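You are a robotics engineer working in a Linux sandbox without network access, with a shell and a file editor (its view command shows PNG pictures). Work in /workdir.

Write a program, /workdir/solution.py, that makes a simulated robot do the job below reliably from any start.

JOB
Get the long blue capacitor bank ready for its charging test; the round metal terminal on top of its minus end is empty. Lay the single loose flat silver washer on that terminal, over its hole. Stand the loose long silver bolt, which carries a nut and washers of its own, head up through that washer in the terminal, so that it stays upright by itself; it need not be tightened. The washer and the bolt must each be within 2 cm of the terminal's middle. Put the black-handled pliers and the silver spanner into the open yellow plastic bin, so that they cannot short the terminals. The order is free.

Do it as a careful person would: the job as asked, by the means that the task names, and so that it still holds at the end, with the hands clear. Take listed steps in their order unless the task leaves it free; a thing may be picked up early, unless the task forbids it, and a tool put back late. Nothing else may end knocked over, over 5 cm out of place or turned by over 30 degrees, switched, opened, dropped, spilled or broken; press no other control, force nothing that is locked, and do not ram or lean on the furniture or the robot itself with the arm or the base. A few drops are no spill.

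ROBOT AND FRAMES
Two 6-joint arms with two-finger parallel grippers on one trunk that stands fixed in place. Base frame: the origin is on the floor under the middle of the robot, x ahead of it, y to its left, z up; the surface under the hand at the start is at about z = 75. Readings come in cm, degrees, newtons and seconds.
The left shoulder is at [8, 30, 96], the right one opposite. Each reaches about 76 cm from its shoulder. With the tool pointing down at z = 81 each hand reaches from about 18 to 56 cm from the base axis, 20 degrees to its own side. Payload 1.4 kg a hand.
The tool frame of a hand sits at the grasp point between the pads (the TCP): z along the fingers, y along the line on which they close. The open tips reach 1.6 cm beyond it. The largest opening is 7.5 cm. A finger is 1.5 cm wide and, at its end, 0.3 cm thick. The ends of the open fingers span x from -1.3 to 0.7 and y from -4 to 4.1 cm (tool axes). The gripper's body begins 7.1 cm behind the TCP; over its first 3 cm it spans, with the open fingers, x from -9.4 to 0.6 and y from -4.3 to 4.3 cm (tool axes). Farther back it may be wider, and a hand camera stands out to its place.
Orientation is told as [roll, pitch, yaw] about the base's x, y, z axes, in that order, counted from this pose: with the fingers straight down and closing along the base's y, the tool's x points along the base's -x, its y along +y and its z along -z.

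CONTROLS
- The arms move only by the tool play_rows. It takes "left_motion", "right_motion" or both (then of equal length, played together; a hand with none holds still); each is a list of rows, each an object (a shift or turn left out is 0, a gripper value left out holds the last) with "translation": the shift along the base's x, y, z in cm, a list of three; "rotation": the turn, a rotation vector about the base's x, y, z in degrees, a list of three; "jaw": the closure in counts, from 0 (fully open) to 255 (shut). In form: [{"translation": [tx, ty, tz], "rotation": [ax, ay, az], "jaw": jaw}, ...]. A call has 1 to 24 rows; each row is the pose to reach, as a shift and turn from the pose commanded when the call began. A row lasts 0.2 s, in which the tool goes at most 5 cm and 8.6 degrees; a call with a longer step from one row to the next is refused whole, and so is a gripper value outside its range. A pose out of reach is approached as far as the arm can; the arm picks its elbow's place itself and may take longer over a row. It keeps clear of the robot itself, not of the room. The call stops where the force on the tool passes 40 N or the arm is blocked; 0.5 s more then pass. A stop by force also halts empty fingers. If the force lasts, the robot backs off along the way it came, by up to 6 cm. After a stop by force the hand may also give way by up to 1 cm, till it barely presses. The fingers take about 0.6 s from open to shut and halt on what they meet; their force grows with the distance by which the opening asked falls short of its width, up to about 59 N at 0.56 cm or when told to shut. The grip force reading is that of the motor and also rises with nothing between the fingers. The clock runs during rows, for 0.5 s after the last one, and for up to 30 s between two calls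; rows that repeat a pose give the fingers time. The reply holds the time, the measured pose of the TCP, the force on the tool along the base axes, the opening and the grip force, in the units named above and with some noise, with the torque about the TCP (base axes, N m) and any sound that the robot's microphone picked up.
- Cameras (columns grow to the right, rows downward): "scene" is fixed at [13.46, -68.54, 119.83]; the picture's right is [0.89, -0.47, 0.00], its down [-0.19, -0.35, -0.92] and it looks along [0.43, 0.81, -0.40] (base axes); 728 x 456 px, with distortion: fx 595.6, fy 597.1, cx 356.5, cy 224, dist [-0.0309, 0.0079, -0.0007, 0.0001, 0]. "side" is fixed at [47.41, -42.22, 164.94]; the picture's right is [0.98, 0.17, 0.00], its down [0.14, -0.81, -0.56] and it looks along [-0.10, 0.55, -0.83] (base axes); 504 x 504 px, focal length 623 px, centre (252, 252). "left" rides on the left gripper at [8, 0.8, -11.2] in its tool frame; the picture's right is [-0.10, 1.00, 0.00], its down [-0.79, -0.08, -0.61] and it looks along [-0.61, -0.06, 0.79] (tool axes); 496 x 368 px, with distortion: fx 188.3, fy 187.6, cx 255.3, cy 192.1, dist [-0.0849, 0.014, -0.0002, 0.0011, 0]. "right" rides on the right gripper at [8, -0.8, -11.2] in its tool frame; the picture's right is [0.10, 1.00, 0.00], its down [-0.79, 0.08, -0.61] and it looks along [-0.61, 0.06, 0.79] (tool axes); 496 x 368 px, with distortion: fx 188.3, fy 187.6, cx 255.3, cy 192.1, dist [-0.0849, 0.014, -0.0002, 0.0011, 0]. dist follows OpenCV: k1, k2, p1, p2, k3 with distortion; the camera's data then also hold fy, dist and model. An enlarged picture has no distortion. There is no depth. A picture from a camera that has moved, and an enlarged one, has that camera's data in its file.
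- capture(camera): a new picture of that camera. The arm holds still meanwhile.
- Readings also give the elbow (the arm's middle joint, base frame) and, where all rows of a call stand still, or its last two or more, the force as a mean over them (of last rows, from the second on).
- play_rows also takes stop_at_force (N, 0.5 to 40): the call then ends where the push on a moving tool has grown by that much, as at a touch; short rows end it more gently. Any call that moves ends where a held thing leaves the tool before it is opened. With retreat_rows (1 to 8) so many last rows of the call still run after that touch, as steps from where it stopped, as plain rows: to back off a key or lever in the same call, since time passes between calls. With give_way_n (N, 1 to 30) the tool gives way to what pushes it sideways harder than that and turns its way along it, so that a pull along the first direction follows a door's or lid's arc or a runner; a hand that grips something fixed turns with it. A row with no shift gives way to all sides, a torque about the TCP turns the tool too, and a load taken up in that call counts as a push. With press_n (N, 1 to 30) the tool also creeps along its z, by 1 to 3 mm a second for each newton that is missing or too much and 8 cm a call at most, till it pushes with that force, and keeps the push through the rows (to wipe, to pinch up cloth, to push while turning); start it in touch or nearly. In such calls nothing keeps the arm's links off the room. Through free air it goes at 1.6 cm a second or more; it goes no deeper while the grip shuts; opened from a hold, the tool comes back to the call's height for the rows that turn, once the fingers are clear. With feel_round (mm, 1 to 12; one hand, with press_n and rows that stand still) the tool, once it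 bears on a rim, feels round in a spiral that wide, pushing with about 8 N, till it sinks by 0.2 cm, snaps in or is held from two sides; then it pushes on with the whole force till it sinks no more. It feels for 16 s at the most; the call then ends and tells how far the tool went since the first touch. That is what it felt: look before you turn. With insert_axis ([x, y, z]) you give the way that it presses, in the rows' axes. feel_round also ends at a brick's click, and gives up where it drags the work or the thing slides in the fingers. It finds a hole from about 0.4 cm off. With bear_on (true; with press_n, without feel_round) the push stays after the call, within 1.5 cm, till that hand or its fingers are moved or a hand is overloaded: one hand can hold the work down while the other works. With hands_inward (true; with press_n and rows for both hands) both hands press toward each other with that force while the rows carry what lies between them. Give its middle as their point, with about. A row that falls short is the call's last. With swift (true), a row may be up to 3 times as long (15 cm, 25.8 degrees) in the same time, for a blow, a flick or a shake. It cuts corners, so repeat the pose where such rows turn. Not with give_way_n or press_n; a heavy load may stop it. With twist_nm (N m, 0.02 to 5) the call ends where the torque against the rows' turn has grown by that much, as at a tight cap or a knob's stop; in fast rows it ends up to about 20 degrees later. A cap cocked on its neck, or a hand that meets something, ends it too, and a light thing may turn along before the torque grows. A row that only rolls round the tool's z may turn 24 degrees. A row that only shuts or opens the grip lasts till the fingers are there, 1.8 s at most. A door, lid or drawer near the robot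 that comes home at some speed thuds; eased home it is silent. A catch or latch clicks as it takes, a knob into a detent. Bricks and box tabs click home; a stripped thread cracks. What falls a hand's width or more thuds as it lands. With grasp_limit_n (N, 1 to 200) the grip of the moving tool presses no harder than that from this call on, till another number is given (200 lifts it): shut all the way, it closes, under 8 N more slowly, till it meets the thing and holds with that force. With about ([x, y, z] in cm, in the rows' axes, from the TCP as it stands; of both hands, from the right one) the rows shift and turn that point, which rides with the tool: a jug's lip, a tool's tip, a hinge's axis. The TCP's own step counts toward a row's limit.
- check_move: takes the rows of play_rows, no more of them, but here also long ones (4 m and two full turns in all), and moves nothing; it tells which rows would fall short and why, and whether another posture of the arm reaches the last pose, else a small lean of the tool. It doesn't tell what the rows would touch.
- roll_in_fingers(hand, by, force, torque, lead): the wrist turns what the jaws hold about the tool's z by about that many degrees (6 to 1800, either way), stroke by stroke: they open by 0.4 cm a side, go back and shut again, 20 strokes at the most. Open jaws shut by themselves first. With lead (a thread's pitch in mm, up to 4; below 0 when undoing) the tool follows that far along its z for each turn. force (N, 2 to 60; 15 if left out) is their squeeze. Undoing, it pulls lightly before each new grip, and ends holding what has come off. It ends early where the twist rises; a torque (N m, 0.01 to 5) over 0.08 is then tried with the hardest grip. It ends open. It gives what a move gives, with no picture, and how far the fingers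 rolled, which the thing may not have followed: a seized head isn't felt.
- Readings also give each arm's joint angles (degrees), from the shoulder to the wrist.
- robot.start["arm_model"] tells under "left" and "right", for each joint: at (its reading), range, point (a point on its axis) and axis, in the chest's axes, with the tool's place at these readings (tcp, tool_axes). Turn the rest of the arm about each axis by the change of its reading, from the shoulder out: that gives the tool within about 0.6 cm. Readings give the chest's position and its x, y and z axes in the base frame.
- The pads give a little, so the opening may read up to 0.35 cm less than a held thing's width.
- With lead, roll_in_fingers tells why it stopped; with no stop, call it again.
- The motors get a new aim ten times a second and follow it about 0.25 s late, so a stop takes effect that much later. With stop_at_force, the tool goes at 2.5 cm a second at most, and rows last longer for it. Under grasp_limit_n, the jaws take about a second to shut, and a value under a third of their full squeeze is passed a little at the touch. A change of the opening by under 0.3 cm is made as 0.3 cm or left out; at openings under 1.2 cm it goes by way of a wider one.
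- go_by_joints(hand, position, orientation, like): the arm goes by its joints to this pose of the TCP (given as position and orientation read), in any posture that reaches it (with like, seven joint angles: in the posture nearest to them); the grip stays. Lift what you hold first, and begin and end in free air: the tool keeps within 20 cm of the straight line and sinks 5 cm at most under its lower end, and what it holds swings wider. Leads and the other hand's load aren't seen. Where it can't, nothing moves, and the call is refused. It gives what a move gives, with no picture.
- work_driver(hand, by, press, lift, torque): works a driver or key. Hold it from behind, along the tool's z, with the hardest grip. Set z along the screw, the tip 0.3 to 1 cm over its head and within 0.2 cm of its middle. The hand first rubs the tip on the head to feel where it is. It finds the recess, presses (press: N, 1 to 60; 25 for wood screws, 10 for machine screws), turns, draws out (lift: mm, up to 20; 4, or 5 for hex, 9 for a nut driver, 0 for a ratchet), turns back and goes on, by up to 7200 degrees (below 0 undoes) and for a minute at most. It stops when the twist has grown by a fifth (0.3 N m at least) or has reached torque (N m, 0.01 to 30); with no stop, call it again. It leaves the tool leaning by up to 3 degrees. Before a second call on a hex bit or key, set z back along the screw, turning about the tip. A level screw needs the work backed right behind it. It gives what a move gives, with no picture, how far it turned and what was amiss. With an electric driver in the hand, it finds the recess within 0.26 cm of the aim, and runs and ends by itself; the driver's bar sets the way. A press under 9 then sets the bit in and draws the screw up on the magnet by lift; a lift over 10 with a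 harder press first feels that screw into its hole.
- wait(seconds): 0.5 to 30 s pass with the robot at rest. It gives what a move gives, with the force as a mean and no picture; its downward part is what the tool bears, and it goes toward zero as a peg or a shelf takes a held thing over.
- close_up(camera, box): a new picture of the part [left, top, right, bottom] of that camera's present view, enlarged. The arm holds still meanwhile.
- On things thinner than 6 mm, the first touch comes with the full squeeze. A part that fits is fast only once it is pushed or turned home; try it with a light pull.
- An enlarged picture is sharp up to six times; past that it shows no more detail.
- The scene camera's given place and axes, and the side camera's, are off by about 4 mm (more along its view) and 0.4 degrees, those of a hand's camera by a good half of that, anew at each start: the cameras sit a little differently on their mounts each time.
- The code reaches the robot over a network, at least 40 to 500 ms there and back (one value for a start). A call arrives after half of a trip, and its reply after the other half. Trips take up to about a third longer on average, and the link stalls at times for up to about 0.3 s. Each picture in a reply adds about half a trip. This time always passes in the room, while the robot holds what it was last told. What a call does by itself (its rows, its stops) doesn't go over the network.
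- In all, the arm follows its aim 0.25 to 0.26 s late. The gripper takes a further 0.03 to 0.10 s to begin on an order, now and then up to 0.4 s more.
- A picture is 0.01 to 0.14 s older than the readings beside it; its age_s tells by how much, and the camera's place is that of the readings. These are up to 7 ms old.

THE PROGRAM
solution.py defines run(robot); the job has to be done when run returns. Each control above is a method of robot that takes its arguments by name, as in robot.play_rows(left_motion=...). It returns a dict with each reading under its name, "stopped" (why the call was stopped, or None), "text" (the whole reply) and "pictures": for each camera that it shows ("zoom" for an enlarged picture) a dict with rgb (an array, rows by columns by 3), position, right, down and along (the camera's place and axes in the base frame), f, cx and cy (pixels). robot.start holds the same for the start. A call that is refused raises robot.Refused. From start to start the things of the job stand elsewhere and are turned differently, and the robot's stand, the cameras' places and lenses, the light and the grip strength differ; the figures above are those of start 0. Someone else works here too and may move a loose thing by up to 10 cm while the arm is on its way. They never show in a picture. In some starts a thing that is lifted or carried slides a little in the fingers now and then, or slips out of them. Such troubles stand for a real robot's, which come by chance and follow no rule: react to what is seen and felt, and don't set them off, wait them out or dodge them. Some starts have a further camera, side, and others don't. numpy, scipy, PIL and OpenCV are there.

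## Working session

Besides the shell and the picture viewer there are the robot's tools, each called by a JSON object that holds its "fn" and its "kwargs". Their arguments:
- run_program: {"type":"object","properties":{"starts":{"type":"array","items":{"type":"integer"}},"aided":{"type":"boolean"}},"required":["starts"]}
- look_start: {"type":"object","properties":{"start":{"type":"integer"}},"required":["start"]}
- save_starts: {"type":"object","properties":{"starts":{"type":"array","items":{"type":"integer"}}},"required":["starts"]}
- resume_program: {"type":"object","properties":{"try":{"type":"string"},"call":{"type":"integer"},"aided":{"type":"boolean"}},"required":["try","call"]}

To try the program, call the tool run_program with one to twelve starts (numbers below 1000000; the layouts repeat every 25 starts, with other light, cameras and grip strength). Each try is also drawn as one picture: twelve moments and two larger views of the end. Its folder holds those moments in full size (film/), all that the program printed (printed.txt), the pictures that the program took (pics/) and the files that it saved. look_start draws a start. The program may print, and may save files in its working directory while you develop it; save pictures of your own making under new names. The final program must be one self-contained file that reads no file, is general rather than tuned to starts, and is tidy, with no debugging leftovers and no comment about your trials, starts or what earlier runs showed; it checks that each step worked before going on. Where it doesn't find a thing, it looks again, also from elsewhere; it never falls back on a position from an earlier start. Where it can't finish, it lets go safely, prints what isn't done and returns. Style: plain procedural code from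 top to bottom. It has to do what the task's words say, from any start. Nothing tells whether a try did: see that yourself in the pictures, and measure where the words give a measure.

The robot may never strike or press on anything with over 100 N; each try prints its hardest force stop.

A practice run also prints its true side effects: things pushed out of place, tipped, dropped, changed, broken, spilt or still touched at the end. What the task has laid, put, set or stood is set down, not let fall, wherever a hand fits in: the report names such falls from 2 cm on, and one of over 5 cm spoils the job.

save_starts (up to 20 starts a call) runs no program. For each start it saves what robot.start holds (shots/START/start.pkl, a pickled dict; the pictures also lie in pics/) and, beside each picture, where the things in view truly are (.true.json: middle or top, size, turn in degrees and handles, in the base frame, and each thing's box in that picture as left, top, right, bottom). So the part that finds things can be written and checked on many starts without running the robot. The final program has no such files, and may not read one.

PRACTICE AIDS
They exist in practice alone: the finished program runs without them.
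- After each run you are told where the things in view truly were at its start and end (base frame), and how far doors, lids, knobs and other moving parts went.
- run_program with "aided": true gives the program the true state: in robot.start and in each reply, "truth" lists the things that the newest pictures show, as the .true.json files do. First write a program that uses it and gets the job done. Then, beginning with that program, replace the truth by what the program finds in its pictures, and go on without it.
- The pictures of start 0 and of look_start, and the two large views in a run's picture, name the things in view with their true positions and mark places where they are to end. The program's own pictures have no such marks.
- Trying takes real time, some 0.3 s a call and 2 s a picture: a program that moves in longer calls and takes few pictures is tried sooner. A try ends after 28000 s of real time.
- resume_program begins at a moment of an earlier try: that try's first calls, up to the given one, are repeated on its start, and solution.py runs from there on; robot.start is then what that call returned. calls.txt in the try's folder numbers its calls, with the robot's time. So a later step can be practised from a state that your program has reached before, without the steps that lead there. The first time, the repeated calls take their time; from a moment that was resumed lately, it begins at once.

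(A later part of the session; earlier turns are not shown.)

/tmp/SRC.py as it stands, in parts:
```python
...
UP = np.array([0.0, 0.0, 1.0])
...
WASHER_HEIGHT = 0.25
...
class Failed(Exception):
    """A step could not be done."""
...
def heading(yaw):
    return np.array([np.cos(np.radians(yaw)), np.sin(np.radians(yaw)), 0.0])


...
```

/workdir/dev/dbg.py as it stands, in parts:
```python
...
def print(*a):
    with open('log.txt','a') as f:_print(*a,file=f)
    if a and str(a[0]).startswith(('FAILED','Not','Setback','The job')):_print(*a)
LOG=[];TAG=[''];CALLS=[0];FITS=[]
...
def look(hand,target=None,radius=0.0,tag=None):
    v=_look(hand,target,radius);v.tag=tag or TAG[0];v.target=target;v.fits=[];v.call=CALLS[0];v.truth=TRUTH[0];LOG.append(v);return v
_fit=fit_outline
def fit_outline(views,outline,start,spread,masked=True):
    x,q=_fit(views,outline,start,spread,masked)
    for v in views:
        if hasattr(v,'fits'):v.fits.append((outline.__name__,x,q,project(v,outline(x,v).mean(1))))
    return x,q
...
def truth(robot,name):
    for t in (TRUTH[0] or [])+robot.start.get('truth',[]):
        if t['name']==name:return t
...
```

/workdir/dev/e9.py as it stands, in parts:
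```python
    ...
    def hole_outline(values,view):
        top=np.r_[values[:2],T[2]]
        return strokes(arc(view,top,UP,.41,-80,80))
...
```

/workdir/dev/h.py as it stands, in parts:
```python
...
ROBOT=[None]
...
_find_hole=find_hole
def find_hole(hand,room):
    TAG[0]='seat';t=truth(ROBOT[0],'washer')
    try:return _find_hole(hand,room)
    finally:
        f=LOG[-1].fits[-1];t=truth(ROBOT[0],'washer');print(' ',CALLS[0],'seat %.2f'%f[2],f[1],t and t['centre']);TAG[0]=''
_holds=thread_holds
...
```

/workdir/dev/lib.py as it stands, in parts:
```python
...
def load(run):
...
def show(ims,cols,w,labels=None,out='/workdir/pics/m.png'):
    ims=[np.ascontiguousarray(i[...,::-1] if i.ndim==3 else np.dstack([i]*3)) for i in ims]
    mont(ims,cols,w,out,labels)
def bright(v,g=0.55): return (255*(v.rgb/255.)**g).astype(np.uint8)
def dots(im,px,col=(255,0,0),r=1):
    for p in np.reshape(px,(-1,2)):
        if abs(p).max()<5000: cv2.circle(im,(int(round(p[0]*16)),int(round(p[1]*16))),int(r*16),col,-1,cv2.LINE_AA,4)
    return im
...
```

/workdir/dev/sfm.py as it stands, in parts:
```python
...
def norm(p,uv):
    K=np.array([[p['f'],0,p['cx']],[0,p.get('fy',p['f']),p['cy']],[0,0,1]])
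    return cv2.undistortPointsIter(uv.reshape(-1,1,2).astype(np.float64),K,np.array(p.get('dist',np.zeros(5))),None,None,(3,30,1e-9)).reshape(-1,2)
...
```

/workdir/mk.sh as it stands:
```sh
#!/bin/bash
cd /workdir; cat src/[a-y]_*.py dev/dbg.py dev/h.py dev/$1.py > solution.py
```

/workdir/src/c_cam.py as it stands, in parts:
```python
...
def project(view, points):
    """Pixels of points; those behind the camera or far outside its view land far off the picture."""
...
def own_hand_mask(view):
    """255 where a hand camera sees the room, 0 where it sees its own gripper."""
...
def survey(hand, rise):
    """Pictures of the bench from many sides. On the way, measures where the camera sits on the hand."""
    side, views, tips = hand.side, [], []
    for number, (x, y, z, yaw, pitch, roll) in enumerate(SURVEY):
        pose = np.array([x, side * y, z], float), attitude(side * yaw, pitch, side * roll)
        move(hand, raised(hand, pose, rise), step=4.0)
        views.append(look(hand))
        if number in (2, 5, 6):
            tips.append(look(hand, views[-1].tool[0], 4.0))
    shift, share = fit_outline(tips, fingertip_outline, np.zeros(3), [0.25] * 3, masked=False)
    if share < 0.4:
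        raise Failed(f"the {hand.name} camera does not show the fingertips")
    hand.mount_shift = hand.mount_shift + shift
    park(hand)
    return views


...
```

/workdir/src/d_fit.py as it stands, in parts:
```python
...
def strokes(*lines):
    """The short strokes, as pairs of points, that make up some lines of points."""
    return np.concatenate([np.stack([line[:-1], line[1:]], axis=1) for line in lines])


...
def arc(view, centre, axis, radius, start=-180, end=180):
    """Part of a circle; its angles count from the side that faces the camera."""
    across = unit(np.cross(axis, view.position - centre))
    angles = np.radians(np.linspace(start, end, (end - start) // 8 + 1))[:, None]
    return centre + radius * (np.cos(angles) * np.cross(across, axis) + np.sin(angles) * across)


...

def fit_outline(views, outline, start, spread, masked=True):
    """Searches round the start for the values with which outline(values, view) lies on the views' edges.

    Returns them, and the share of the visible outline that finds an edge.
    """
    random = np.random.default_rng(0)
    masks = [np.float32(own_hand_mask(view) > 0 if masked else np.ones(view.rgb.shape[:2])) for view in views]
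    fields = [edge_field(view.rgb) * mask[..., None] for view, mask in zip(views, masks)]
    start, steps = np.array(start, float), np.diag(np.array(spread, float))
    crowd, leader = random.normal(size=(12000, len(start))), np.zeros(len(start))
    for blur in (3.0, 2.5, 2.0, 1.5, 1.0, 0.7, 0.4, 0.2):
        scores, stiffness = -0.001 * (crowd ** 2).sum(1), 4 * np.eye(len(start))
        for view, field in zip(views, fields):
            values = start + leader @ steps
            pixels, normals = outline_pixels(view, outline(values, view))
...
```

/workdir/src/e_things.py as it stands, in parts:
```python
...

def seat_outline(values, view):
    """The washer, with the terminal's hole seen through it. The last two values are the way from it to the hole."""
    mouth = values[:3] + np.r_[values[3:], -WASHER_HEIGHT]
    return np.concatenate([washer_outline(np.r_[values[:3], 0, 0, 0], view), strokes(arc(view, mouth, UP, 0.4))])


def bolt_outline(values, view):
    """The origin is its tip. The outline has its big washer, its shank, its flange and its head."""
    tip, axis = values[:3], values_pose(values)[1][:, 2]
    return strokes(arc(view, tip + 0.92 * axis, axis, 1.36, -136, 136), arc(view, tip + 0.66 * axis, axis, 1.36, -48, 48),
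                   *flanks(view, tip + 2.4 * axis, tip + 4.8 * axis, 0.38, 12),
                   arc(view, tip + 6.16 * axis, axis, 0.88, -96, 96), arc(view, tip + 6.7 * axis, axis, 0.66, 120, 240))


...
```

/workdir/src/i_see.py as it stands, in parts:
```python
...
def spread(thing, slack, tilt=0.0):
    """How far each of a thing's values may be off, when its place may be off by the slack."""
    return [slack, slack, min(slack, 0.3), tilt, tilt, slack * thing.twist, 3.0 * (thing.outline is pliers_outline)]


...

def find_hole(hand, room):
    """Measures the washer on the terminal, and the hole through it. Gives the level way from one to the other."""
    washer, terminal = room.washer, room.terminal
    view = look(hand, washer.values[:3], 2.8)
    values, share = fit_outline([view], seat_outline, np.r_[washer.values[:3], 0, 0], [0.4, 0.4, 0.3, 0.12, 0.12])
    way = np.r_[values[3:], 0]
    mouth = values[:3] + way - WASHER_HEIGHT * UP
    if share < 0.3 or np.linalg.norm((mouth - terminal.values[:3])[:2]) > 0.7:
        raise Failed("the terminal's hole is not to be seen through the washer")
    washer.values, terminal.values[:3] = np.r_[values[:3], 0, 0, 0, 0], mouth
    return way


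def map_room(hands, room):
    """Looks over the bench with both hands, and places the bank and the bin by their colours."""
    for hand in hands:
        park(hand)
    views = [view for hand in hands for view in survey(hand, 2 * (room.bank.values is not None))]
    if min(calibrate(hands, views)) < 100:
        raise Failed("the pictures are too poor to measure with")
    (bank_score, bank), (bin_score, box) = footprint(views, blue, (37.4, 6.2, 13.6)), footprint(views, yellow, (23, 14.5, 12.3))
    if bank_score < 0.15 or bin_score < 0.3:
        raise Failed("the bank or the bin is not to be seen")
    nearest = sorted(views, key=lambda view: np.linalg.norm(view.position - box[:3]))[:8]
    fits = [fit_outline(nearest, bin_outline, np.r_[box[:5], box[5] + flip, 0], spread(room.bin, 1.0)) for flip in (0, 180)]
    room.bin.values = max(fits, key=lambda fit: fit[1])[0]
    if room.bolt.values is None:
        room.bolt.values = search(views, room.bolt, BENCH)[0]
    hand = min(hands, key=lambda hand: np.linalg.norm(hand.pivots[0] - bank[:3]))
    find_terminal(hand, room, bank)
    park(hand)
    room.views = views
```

View /workdir/pics/m.png

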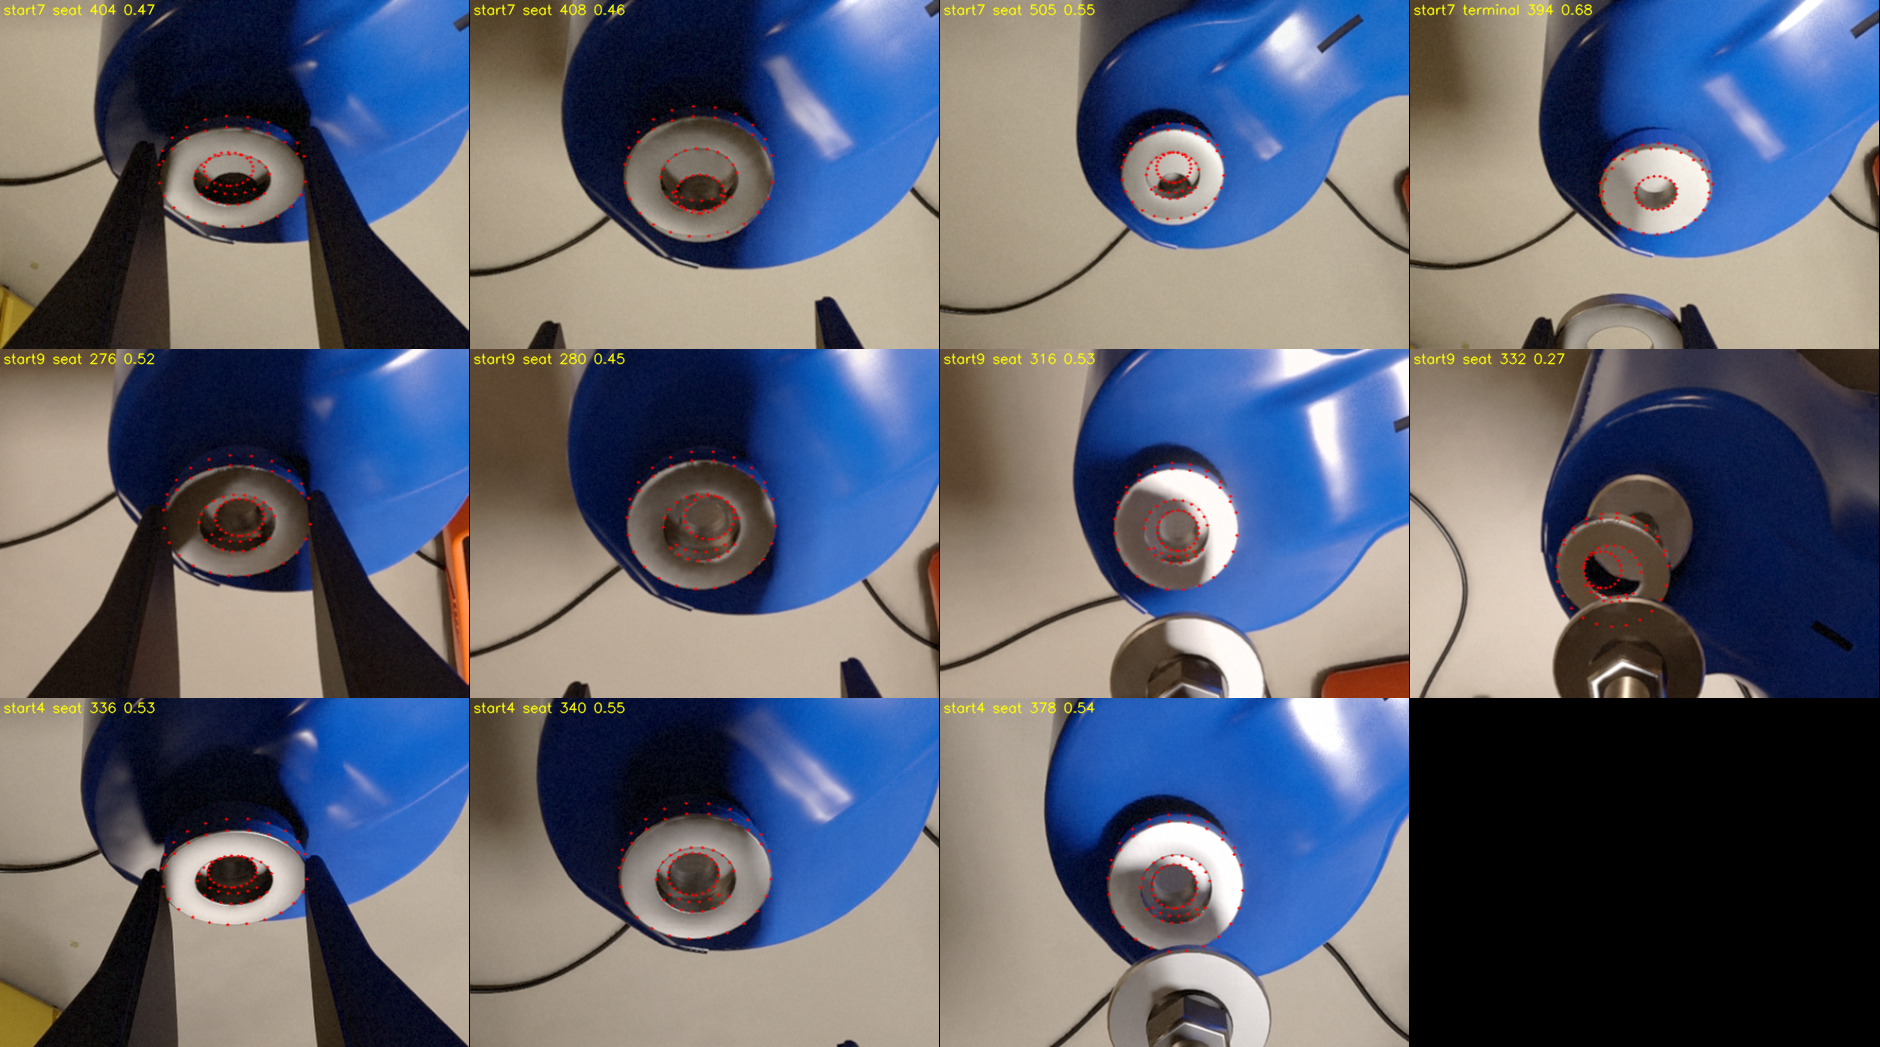

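```bash
cd /workdir; python3 - <<'E'
def sub(f,a,b,n=1):
    s=open(f).read();assert s.count(a)>=1,(f,a);open(f,'w').write(s.replace(a,b) if n==0 else s.replace(a,b,n))
def between(f,a,b,new):
    s=open(f).read();i=s.index(a);j=s.index(b,i);open(f,'w').write(s[:i]+new+s[j:])
sub('src/d_fit.py','''def fit_outline(views, outline, start, spread, masked=True):
    """Searches round the start for the values with which outline(values, view) lies on the views' edges.

    Returns them, and the share of the visible outline that finds an edge.
''','''def fit_outline(views, outline, start, spread, window=own_hand_mask):
    """Searches round the start for the values with which outline(values, view) lies on the views' edges.

    Only edges inside window(view) count. Returns the values, and the share of the outline there that finds an edge.
''')
sub('src/d_fit.py','np.float32(own_hand_mask(view) > 0 if masked else np.ones(view.rgb.shape[:2]))','np.float32(window(view) > 0)')
sub('src/c_cam.py','[0.25] * 3, masked=False)','[0.25] * 3, lambda view: np.ones(view.rgb.shape[:2]))')
between('src/e_things.py','def seat_outline','def bolt_outline','''def hole_outline(mouth, view):
    return strokes(arc(view, mouth, UP, 0.4))


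def washer_window(top, view):
    """Where a view shows what lies under the hole of a level washer."""
    masks = [cv2.fillConvexPoly(np.zeros(view.rgb.shape[:2], np.uint8), np.int32(project(view, rim).round()), 1)
             for rim in (arc(view, top - depth * UP, UP, 0.56) for depth in (0, WASHER_HEIGHT))]
    return masks[0] & masks[1]


''')
between('src/i_see.py','def find_hole(','def map_room','''def find_hole(hand, room):
    """Measures the washer on the terminal, and the hole through it. Gives the level way from one to the other."""
    washer, terminal = room.washer, room.terminal
    view = look(hand, washer.values[:3], 2.8)
    values, share = fit_outline([view], washer_outline, np.r_[washer.values[:3], 0, 0, 0, 0], spread(washer, 0.4))
    top = values[:3]
    expected = np.r_[(top + terminal.values[:3])[:2] / 2, top[2] - WASHER_HEIGHT]
    mouth, hole_share = fit_outline([view], hole_outline, expected, [0.2, 0.2, 0], lambda view: washer_window(top, view))
    if share < 0.3 or hole_share < 0.15 or np.linalg.norm((mouth - terminal.values[:3])[:2]) > 0.7:
        raise Failed("the terminal's hole is not to be seen through the washer")
    washer.values, terminal.values[:3] = values, mouth
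    return mouth - top + WASHER_HEIGHT * UP


''')
sub('dev/dbg.py','spread,masked=True):\n    x,q=_fit(views,outline,start,spread,masked)','spread,*a):\n    x,q=_fit(views,outline,start,spread,*a)')
sub('dev/h.py',"f=LOG[-1].fits[-1];t=truth(ROBOT[0],'washer');print(' ',CALLS[0],'seat %.2f'%f[2],f[1],t and t['centre'])","w,f=LOG[-1].fits[-2:];t=truth(ROBOT[0],'washer');print(' ',CALLS[0],'seat %.2f %.2f'%(w[2],f[2]),w[1][:3],(f[1]-w[1][:3])[:2],t and t['centre'])")
E
cat > /tmp/a.py <<'E'
exec(open('/workdir/dev/lib.py').read())
ims=[];lab=[]
for run in sorted(os.listdir('runs')):
    if run[:3] not in('030','031','034','035') or not os.path.exists(f'runs/{run}/log.pkl'):continue
    d=load(run);T=None
    for v in d['views']:
        if v.tag=='terminal' and v.fits:T=v.fits[-1][1][:3].copy()
        if v.tag!='seat' or T is None:continue
        old=v.fits[-1][1];tr={t['name']:t for t in v.truth or []}
        x,s=fit_outline([v],washer_outline,np.r_[old[:3]+.1,0,0,0,0],[.4,.4,.3,0,0,0,0]);top=x[:3]
        m,h=fit_outline([v],hole_outline,np.r_[(top+T)[:2]/2,top[2]-.25],[.2,.2,0],lambda v:washer_window(top,v))
        b=tr.get('supercapacitor bank') or d['T']['supercapacitor bank']
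        tw=(np.array(b['centre'])+16.8*heading(b['yaw'])-tr['washer']['centre'])[:2] if 'washer' in tr else None
        print(run[2:],v.call,'%.2f %.2f'%(s,h),'new',(m-top)[:2],'old',old[3:],'true',tw,'jump %.2f'%np.linalg.norm((m-T)[:2]))
        T=m
        if np.linalg.norm((m-top)[:2]-old[3:])>.05 or h<.35:
            im=bright(v,.7);dots(im,project(v,hole_outline(m,v).mean(1)),(255,0,0),.8);c=project(v,top).astype(int)
            ims.append(im[max(c[1]-100,0):c[1]+100,max(c[0]-130,0):c[0]+130]);lab.append(f'{run[2:]} {v.call} {h:.2f}')
show(ims[:24],6,300,lab)
E
python3 /tmp/a.py
```

```text
0_start6 268 0.53 0.59 new [ 0.12 -0.11] old [ 0.13 -0.12] true [ 0.14 -0.14] jump 0.42
0_start6 274 0.50 0.38 new [ 0.01 -0.03] old [ 0.   -0.03] true [-0.06 -0.14] jump 0.09
0_start6 278 0.53 0.45 new [-0.01 -0.03] old [-0.01 -0.03] true [-0.06 -0.14] jump 0.17
0_start6 317 0.60 0.43 new [-0.03  0.01] old [-0.03  0.01] true [-0.06 -0.14] jump 0.18
0_start6 348 0.56 0.42 new [-0.02  0.05] old [-0.02  0.05] true [-0.06 -0.04] jump 0.21
0_start6 380 0.57 0.43 new [-0.02  0.01] old [-0.03  0.02] true [-0.06 -0.04] jump 0.05
0_start6 399 0.58 0.46 new [-0.07  0.07] old [-0.07  0.07] true [-0.06 -0.04] jump 0.04
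0_start6 431 0.55 0.45 new [0.03 0.09] old [0.03 0.1 ] true [ 0.04 -0.04] jump 0.15
0_start6 462 0.64 0.53 new [-0.06 -0.05] old [-0.05 -0.05] true [ 0.14 -0.14] jump 0.07
0_start6 494 0.63 0.49 new [-0.08 -0.06] old [-0.09 -0.05] true [-0.15 -0.07] jump 0.08
0_start6 512 0.57 0.50 new [-0.08 -0.06] old [-0.09 -0.06] true [-0.15 -0.07] jump 0.02
1_start1 221 0.55 0.58 new [-0.03  0.  ] old [-0.03 -0.01] true [-0.06 -0.04] jump 0.15
1_start1 225 0.53 0.31 new [-0.04  0.01] old [-0.06  0.02] true [-0.06 -0.04] jump 0.04
1_start1 296 0.58 0.50 new [-0.03  0.02] old [-0.03  0.02] true [-0.06 -0.04] jump 0.18
1_start3 279 0.61 0.21 new [ 0.18 -0.12] old [ 0.17 -0.01] true [ 0.04 -0.04] jump 0.12
1_start3 285 0.59 0.18 new [0.15 0.12] old [ 0.15 -0.08] true [-0.06 -0.04] jump 0.29
1_start3 294 0.62 0.55 new [-0.09 -0.01] old [-0.07  0.01] true [-0.26  0.06] jump 0.16
1_start3 298 0.60 0.41 new [-0.03  0.08] old [-0.05  0.02] true [-0.26  0.06] jump 0.10
1_start3 335 0.63 0.34 new [-0.24  0.11] old [-0.27  0.1 ] true [-0.26  0.06] jump 0.11
1_start5 323 0.60 0.53 new [-0.07  0.02] old [-0.07  0.02] true [-0.06 -0.04] jump 0.06
1_start5 328 0.57 0.24 new [-0.07  0.02] old [-0.07  0.03] true [-0.06 -0.04] jump 0.05
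1_start5 366 0.54 0.27 new [-0.06  0.03] old [-0.09  0.06] true [-0.06 -0.04] jump 0.15
4_start10 451 0.58 0.43 new [-0.09  0.01] old [-0.08  0.01] true [-0.06 -0.04] jump 0.12
4_start10 455 0.56 0.39 new [-0.09  0.02] old [-0.09  0.02] true [-0.06 -0.04] jump 0.12
4_start10 489 0.48 0.30 new [-0.08  0.04] old [-0.11  0.05] true [-0.06 -0.04] jump 0.22
4_start12 219 0.62 0.45 new [-0.09 -0.06] old [-0.07 -0.06] true [-0.06 -0.14] jump 0.07
4_start12 224 0.47 0.18 new [-0.06 -0.05] old [-0.04  0.09] true [-0.06 -0.14] jump 0.07
4_start12 263 0.55 0.42 new [-0.07 -0.04] old [-0.07 -0.04] true [-0.06 -0.14] jump 0.01
4_start13 225 0.58 0.57 new [0.05 0.05] old [0.05 0.05] true [ 0.04 -0.04] jump 0.03
4_start13 229 0.50 0.26 new [0.05 0.05] old [0.04 0.05] true [ 0.04 -0.04] jump 0.18
4_start13 304 0.60 0.45 new [0.03 0.1 ] old [0.04 0.09] true [ 0.04 -0.04] jump 0.20
4_start2 227 0.54 0.44 new [-0.03 -0.05] old [ 0.05 -0.09] true [-0.06 -0.14] jump 0.15
4_start2 231 0.55 0.37 new [-0.03 -0.03] old [-0.03 -0.04] true [-0.06 -0.14] jump 0.21
4_start2 273 0.60 0.46 new [-0.03 -0.04] old [-0.03 -0.04] true [-0.06 -0.14] jump 0.09
4_start4 336 0.53 0.50 new [ 0.03 -0.07] old [ 0.03 -0.06] true [ 0.04 -0.14] jump 0.14
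4_start4 340 0.54 0.58 new [ 0.04 -0.07] old [ 0.04 -0.07] true [ 0.04 -0.14] jump 0.20
4_start4 378 0.57 0.42 new [ 0.05 -0.05] old [ 0.05 -0.05] true [ 0.04 -0.14] jump 0.11
4_start4 397 0.48 0.65 new [-0.21 -0.24] old [-0.21 -0.24] true [-0.26 -0.34] jump 0.20
4_start9 276 0.54 0.46 new [0.09 0.01] old [0.09 0.01] true [ 0.04 -0.04] jump 0.10
4_start9 280 0.50 0.20 new [0.06 0.02] old [0.03 0.13] true [ 0.04 -0.04] jump 0.11
4_start9 316 0.56 0.33 new [0.11 0.02] old [0.1  0.02] true [ 0.04 -0.04] jump 0.03
4_start9 332 0.29 0.34 new [-0.29  0.02] old [ 0.15 -0.16] true [-0.96 -0.14] jump 0.94
5_start7 404 0.54 0.71 new [ 0.42 -0.24] old [-0.02 -0.06] true [ 0.44 -0.34] jump 0.57
5_start7 408 0.48 0.70 new [ 0.42 -0.23] old [ 0.42 -0.23] true [ 0.44 -0.34] jump 0.09
5_start7 505 0.61 0.52 new [ 0.42 -0.24] old [-0.04  0.05] true [ 0.44 -0.34] jump 0.10
```

View /workdir/pics/m.png

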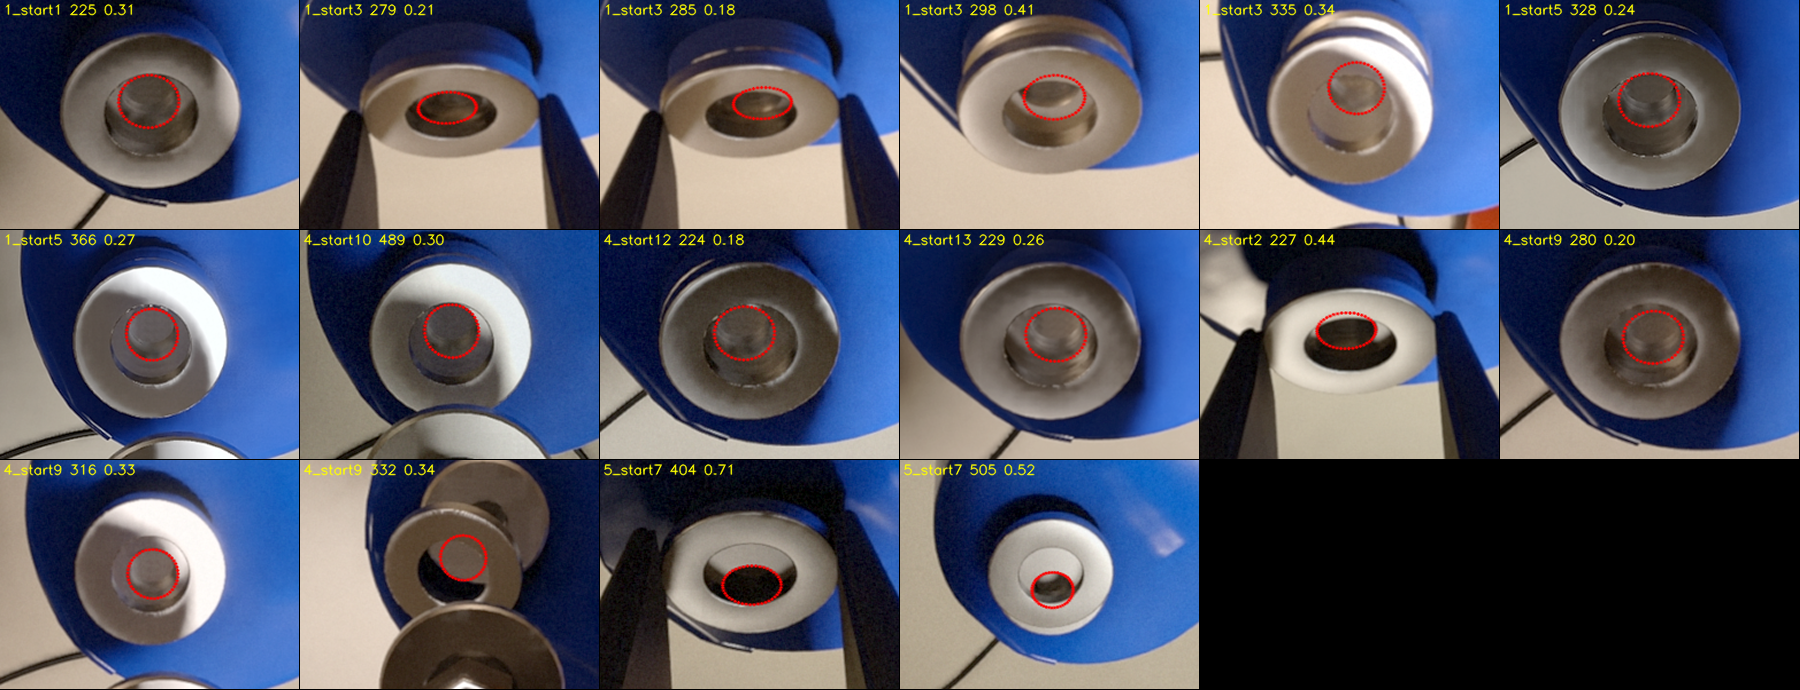

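```bash
cd /workdir && wc -l src/*.py && cat src/a_head.py src/b_arm.py
```

```text
  115 src/a_head.py
  223 src/b_arm.py
  187 src/c_cam.py
   88 src/d_fit.py
   97 src/e_things.py
   88 src/f_find.py
  137 src/g_plan.py
   54 src/h_room.py
  125 src/i_see.py
  257 src/j_steps.py
   11 src/z_run.py
 1382 total
"""Washer and bolt onto the bank's empty terminal; pliers and spanner into the bin.

Lengths are in cm and angles in degrees. A pose is a pair (position, rotation matrix), or a
pair of arrays of them. Poses are true ones, in the base frame, unless they are called "read".
"""
from contextlib import suppress
from types import SimpleNamespace

import cv2
import numpy as np
from scipy.optimize import least_squares
from scipy.spatial.transform import Rotation

UP = np.array([0.0, 0.0, 1.0])
TOOL_DOWN = np.diag([-1.0, 1.0, -1.0])
JOINTS = [0, 1, 3, 4, 5, 6]                                 # the third reading is a dummy
JOINT_LAG = np.array([0.17, 0.6, 0.35, 0.4, 0.3, 0.3])      # how far friction holds a joint back
JOINT_STIFFNESS = np.array([140, 140, 140, 17, 17, 17])     # N cm for each degree
FULL_OPENING = 7.5
TIP = np.array([0.48, 0.0, 1.6])                            # the fingertips' corner toward the camera, tool frame
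BENCH = 75.0
CRUISE = 101.0                                              # at this height a hand and its load clear everything
WASHER_HEIGHT = 0.25
TERMINAL = np.array([16.8, 0.0, 14.3])                      # from the middle of the bank's foot
THREAD_PITCH = 0.125


class Failed(Exception):
    """A step could not be done."""


class NoWay(Failed):
    """No pose was found for something; nothing has moved."""


class Slipped(Failed):
    """A thing is not, or no longer, in the fingers."""


# ---------------------------------------------------------------- geometry

def turn(vector):
    return cv2.Rodrigues(np.radians(np.asarray(vector, float)))[0]


def turn_vector(rotation):
    return Rotation.from_matrix(rotation).as_rotvec(degrees=True)


def stacked(*parts):
    return np.stack(np.broadcast_arrays(*parts), axis=-1).astype(float)


def swung(yaw, pitch=0.0, roll=0.0):
    return Rotation.from_euler("ZYX", stacked(yaw, -pitch, roll), degrees=True).as_matrix()


def attitude(yaw, pitch=0.0, roll=0.0):
    """Tool rotation; with pitch the fingers lean from straight down toward the heading yaw."""
    return swung(yaw, pitch, roll) @ TOOL_DOWN


def heading(yaw):
    return np.array([np.cos(np.radians(yaw)), np.sin(np.radians(yaw)), 0.0])


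def bearing(vector):
    return np.degrees(np.arctan2(vector[1], vector[0]))


def unit(vector):
    return vector / np.linalg.norm(vector, axis=-1, keepdims=True)


def nearest_rotation(columns):
    u, _, v = np.linalg.svd(np.array(columns, float).T)
    return u @ v


def compose(outer, inner):
    return outer[0] + (outer[1] @ inner[0][..., None])[..., 0], outer[1] @ inner[1]


def invert(pose):
    back = pose[1].swapaxes(-1, -2)
    return -(back @ pose[0][..., None])[..., 0], back


def placed(pose, points):
    return pose[0][..., None, :] + np.asarray(points, float) @ pose[1].swapaxes(-1, -2)


def by_tip(point, rotation):
    """The tool pose that has the fingertips at a point."""
    return point - rotation @ TIP, rotation


def lifted(pose, rise):
    return pose[0] + rise * UP, pose[1]


def turned(pose, centre, angle):
    """The pose turned about the plumb line through a centre."""
    rotation = swung(angle)
    return centre + (pose[0] - centre) @ rotation.T, rotation @ pose[1]


def between(start, end, step, swing):
    """Poses from start (left out) to end on a straight line."""
    shift, vector = end[0] - start[0], turn_vector(end[1] @ start[1].T)
    count = int(max(np.linalg.norm(shift) / step, np.linalg.norm(vector) / swing)) + 1
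    return [(start[0] + shift * k / count, turn(vector * k / count) @ start[1])
            for k in range(1, count + 1)]


# ---------------------------------------------------------------- arms

def make_hand(robot, name):
    start = robot.start
    model = start["arm_model"][name]
    chest, axes = np.array(start["chest position"]), nearest_rotation(start["chest axes"])
    hand = SimpleNamespace(
        robot=robot, name=name, side=1 if name == "left" else -1, reading=start,
        home=np.array(model["at"])[JOINTS], limits=np.array(model["range"])[JOINTS],
        pivots=np.array(model["point"])[JOINTS] @ axes.T + chest,
        axes=unit(np.array(model["axis"])[JOINTS] @ axes.T),
        tcp=axes @ model["tcp"] + chest, tool=axes @ nearest_rotation(model["tool_axes"]),
        zeros=np.zeros(6), offsets=np.zeros(6), sag=np.zeros(6), base_shift=np.zeros(3),
        mount_shift=np.zeros(3), mount_turn=np.eye(3), load=None)
    wrist = hand.pivots[5] + hand.axes[5] * ((hand.pivots[4] - hand.pivots[5]) @ hand.axes[5])
    hand.wrist = hand.tool.T @ (wrist - hand.tcp)
    hand.links = np.linalg.norm(np.diff([*hand.pivots[1:4], wrist], axis=0), axis=1)
    hand.zeros = hand.home - inverse(hand, (hand.tcp, hand.tool))
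    hand.limits[2, 0] = hand.zeros[2] + 12                  # short of a straight elbow
    hand.aim = position, rotation = read_pose(hand)
    picture = start["pictures"][name]
    hand.lens = {key: picture[key] for key in ("f", "fy", "cx", "cy", "dist")}
    hand.frame = picture["rgb"].shape[1::-1]
    hand.camera = (rotation.T @ (picture["position"] - position), rotation.T @ picture_axes(picture))
    return hand


def read_pose(hand):
    angles = hand.reading[hand.name + "_orientation"]
    return (np.array(hand.reading[hand.name + "_position"], float),
            Rotation.from_euler("xyz", angles, degrees=True).as_matrix() @ TOOL_DOWN)


def read_joints(hand):
    return np.array(hand.reading[hand.name + "_joint angles"])[JOINTS]


def opening(hand):
    return hand.reading[hand.name + "_width"]


def forward(hand, joints):
    """Tool pose, and each joint's pivot and axis, at these joint angles."""
    rotation, shift, pivots, axes = np.eye(3), np.zeros(3), [], []
    for pivot, axis, angle in zip(hand.pivots, hand.axes, joints - hand.home):
        pivots.append(rotation @ pivot + shift)
        axes.append(rotation @ axis)
        rotation = rotation @ turn(axis * angle)
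        shift = pivots[-1] - rotation @ pivot
    return rotation @ hand.tcp + shift, rotation @ hand.tool, np.array(pivots), np.array(axes)


def inverse(hand, pose):
    """Joint angles for a pose, whatever their limits."""
    position, rotation = pose
    upper, fore, short = hand.links
    x, y, z = np.moveaxis(position + rotation @ hand.wrist - hand.pivots[0], -1, 0)
    swing = np.arctan2(y, x)
    outward, across = ((rotation[..., :2, :] * stacked(np.cos(angle), np.sin(angle))[..., None]).sum(-2)
                       for angle in (swing, swing + np.pi / 2))
    lean = np.arctan2(outward[..., 2], -rotation[..., 2, 2])
    shoulder = hand.pivots[1] - hand.pivots[0]
    out = np.hypot(x, y) - np.hypot(*shoulder[:2]) - short * np.sin(lean)
    up = z - shoulder[2] + short * np.cos(lean)
    bend = np.arccos(np.clip((out ** 2 + up ** 2 - upper ** 2 - fore ** 2) / (2 * upper * fore), -1, 1))
    lift = np.arctan2(out, up) - np.arctan2(fore * np.sin(bend), upper + fore * np.cos(bend))
    return hand.zeros + np.degrees(stacked(
        -hand.side * swing, lift, bend, -lean - lift - bend,
        hand.side * np.arcsin(across[..., 2]), -hand.side * np.arctan2(across[..., 0], across[..., 1])))


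def pose_error(hand, joints):
    """Shift and turn from the read pose of the tool to its true pose at these joint readings."""
    position, rotation, pivots, axes = forward(hand, joints)
    hand_weight = position + rotation @ [-4.4, 0, -14]
    load = np.cross(hand_weight - pivots, axes)[:, 2] / 40
    true_position, true_rotation = forward(hand, joints + hand.offsets + hand.sag * load)[:2]
    return true_position + hand.base_shift - position, true_rotation @ rotation.T


def to_true(hand, pose, joints):
    shift, rotation = pose_error(hand, joints)
    return pose[0] + shift, rotation @ pose[1]


def rough_joints(hand, pose):
    """The joint readings, within a degree, at which the tool truly has a pose."""
    return inverse(hand, (pose[0] - hand.base_shift, pose[1])) - hand.offsets


def to_read(hand, pose):
    """The read pose at which the tool truly has this pose."""
    joints = rough_joints(hand, pose)
    for _ in range(2):
        shift, rotation = pose_error(hand, joints)
        read = (pose[0] - shift, rotation.T @ pose[1])
        joints = inverse(hand, read)
    return read


def reach_margin(hand, pose):
    """Degrees left to the nearest joint limit at a pose; negative where it is out of reach.

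    The last degrees of a straightening elbow add little reach, so they count for less.
    """
    joints = rough_joints(hand, pose)
    return np.minimum((joints - hand.limits[:, 0]) / [1, 1, 3, 1, 1, 1], hand.limits[:, 1] - joints).min(-1)


def raised(hand, pose, rise):
    """The pose higher up, leaned away from the shoulder as far as wrist and elbow need it there."""
    position = pose[0] + rise * UP
    across = unit(np.cross(position - hand.pivots[0], UP))
    lean = np.zeros_like(across[..., :1])
    for step in (16, 16, 8, 4, 2, 1, 0.5, 0):
        rotation = Rotation.from_rotvec(across * (lean + step), degrees=True).as_matrix() @ pose[1]
        joints = rough_joints(hand, (position, rotation))
        short = (joints[..., 3:4] > hand.limits[3, 1] - 5) | (joints[..., 2:3] < hand.limits[2, 0] + 8)
        lean += step * short
    return position, rotation


def tool_pose(hand):
    return to_true(hand, read_pose(hand), read_joints(hand))


def aimed_pose(hand):
    return to_true(hand, hand.aim, inverse(hand, hand.aim))


def play(hand, poses, jaw=None, **options):
    """Sends read poses as rows."""
    for first in range(0, len(poses), 24):
        rows = [{"translation": (position - hand.aim[0]).tolist(),
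                 "rotation": turn_vector(rotation @ hand.aim[1].T).tolist(),
                 **({} if jaw is None else {"jaw": jaw})}
                for position, rotation in poses[first:first + 24]]
        try:
            hand.reading = hand.robot.play_rows(**{hand.name + "_motion": rows}, **options)
        except hand.robot.Refused as reason:
            raise Failed(f"a move of the {hand.name} arm was refused: {reason}")
        if hand.reading["stopped"] or "out of reach" in hand.reading["text"]:
            hand.aim = read_pose(hand)
            trouble = Slipped if hand.load and opening(hand) < hand.load.width[0] else Failed
            raise trouble(f"the {hand.name} arm stopped: {hand.reading['stopped'] or 'out of reach'}")
        hand.aim = poses[first + len(rows) - 1]


def move(hand, *waypoints, step=3.0):
    """Goes on straight lines through true poses. In slow moves each joint is led by as much as it lags."""
    poses = [hand.aim]
    for waypoint in waypoints:
        if reach_margin(hand, waypoint) < -1:
            raise NoWay(f"a pose is out of the {hand.name} arm's reach")
        poses += between(poses[-1], to_read(hand, waypoint), step, min(7.0, 4 * step))
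    rows = poses[1:]
    if step <= 1:
        joints = np.array([inverse(hand, pose) for pose in poses])
        leads = JOINT_LAG * np.clip(np.diff(joints, axis=0) / (0.07 * step), -1, 1)
        rows = [forward(hand, angles)[:2] for angles in joints[1:] + leads]
        rows += rows[-1:]
    play(hand, rows + poses[-1:])


def climb(hand, pose, height):
    """Poses from this one straight up to a height."""
    rise = max(height - pose[0][2], 0)
    return [pose] + [raised(hand, pose, part) for part in np.linspace(0, rise, int(np.ceil(rise / 2.5)) + 1)[1:]]


def travel(hand, goal, height=CRUISE, step=3.0):
    """Goes up to a height, across by the joints, and down to the goal."""
    up, down = climb(hand, aimed_pose(hand), height), climb(hand, goal, height)[::-1]
    across = [forward(hand, joints)[:2] for joints in np.linspace(inverse(hand, up[-1]), inverse(hand, down[0]), 6)]
    across = [raised(hand, pose, max(height - pose[0][2], 0)) for pose in across[1:-1]]
    move(hand, *up[1:], *across, *down, step=step)


def come_to_rest(hand):
    for _ in range(8):
        before = read_pose(hand)[0]
        hand.reading = hand.robot.wait(seconds=0.5)
        if np.linalg.norm(read_pose(hand)[0] - before) < 0.04:
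            return


def settle(hand, pose, point=TIP, tolerance=(0.06, 0.12), tries=6):
    """Goes to a pose and nudges the joints past their friction till a point of the tool is in its place.

    The tolerances are sideways and in height. Returns what is left of the way.
    """
    move(hand, pose, step=1.0)
    read, push, before = hand.aim, JOINT_LAG, None
    goal = inverse(hand, read)
    for attempt in range(tries + 1):
        position, rotation = read_pose(hand)
        left = read[0] + read[1] @ point - position - rotation @ point
        if attempt == tries or (np.hypot(*left[:2]) < tolerance[0] and abs(left[2]) < tolerance[1]):
            return left
        behind = goal - inverse(hand, (position, rotation))
        if attempt:
            stuck = (behind * before > 0) & (np.abs(behind) > 0.08)
            push = np.clip(push * np.where(stuck, 1.2, 0.85), 0.6 * JOINT_LAG, 2 * JOINT_LAG)
        before = behind
        beyond = forward(hand, goal + np.sign(behind) * push * (np.abs(behind) > 0.08))[:2]
        play(hand, between(read, beyond, 1.0, 3.0) + [beyond, read])


def bear_down(hand, force):
    """Leans the fingertips on what they touch. The joints are bent so that nothing pushes sideways."""
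    joints = inverse(hand, hand.aim)
    position, rotation, pivots, axes = forward(hand, joints)
    levers = np.cross(position + rotation @ TIP - pivots, axes)[:, 2]
    play(hand, between(hand.aim, forward(hand, joints + force * levers / JOINT_STIFFNESS)[:2], 0.5, 1.0))


def set_jaw(hand, width, force=200):
    """Opens or shuts the fingers to a width, pressing no harder than the force."""
    jaw = int(round(255 * (1 - width / FULL_OPENING)))
    play(hand, [hand.aim] * 4, jaw=jaw, grasp_limit_n=force)
    return opening(hand)
```

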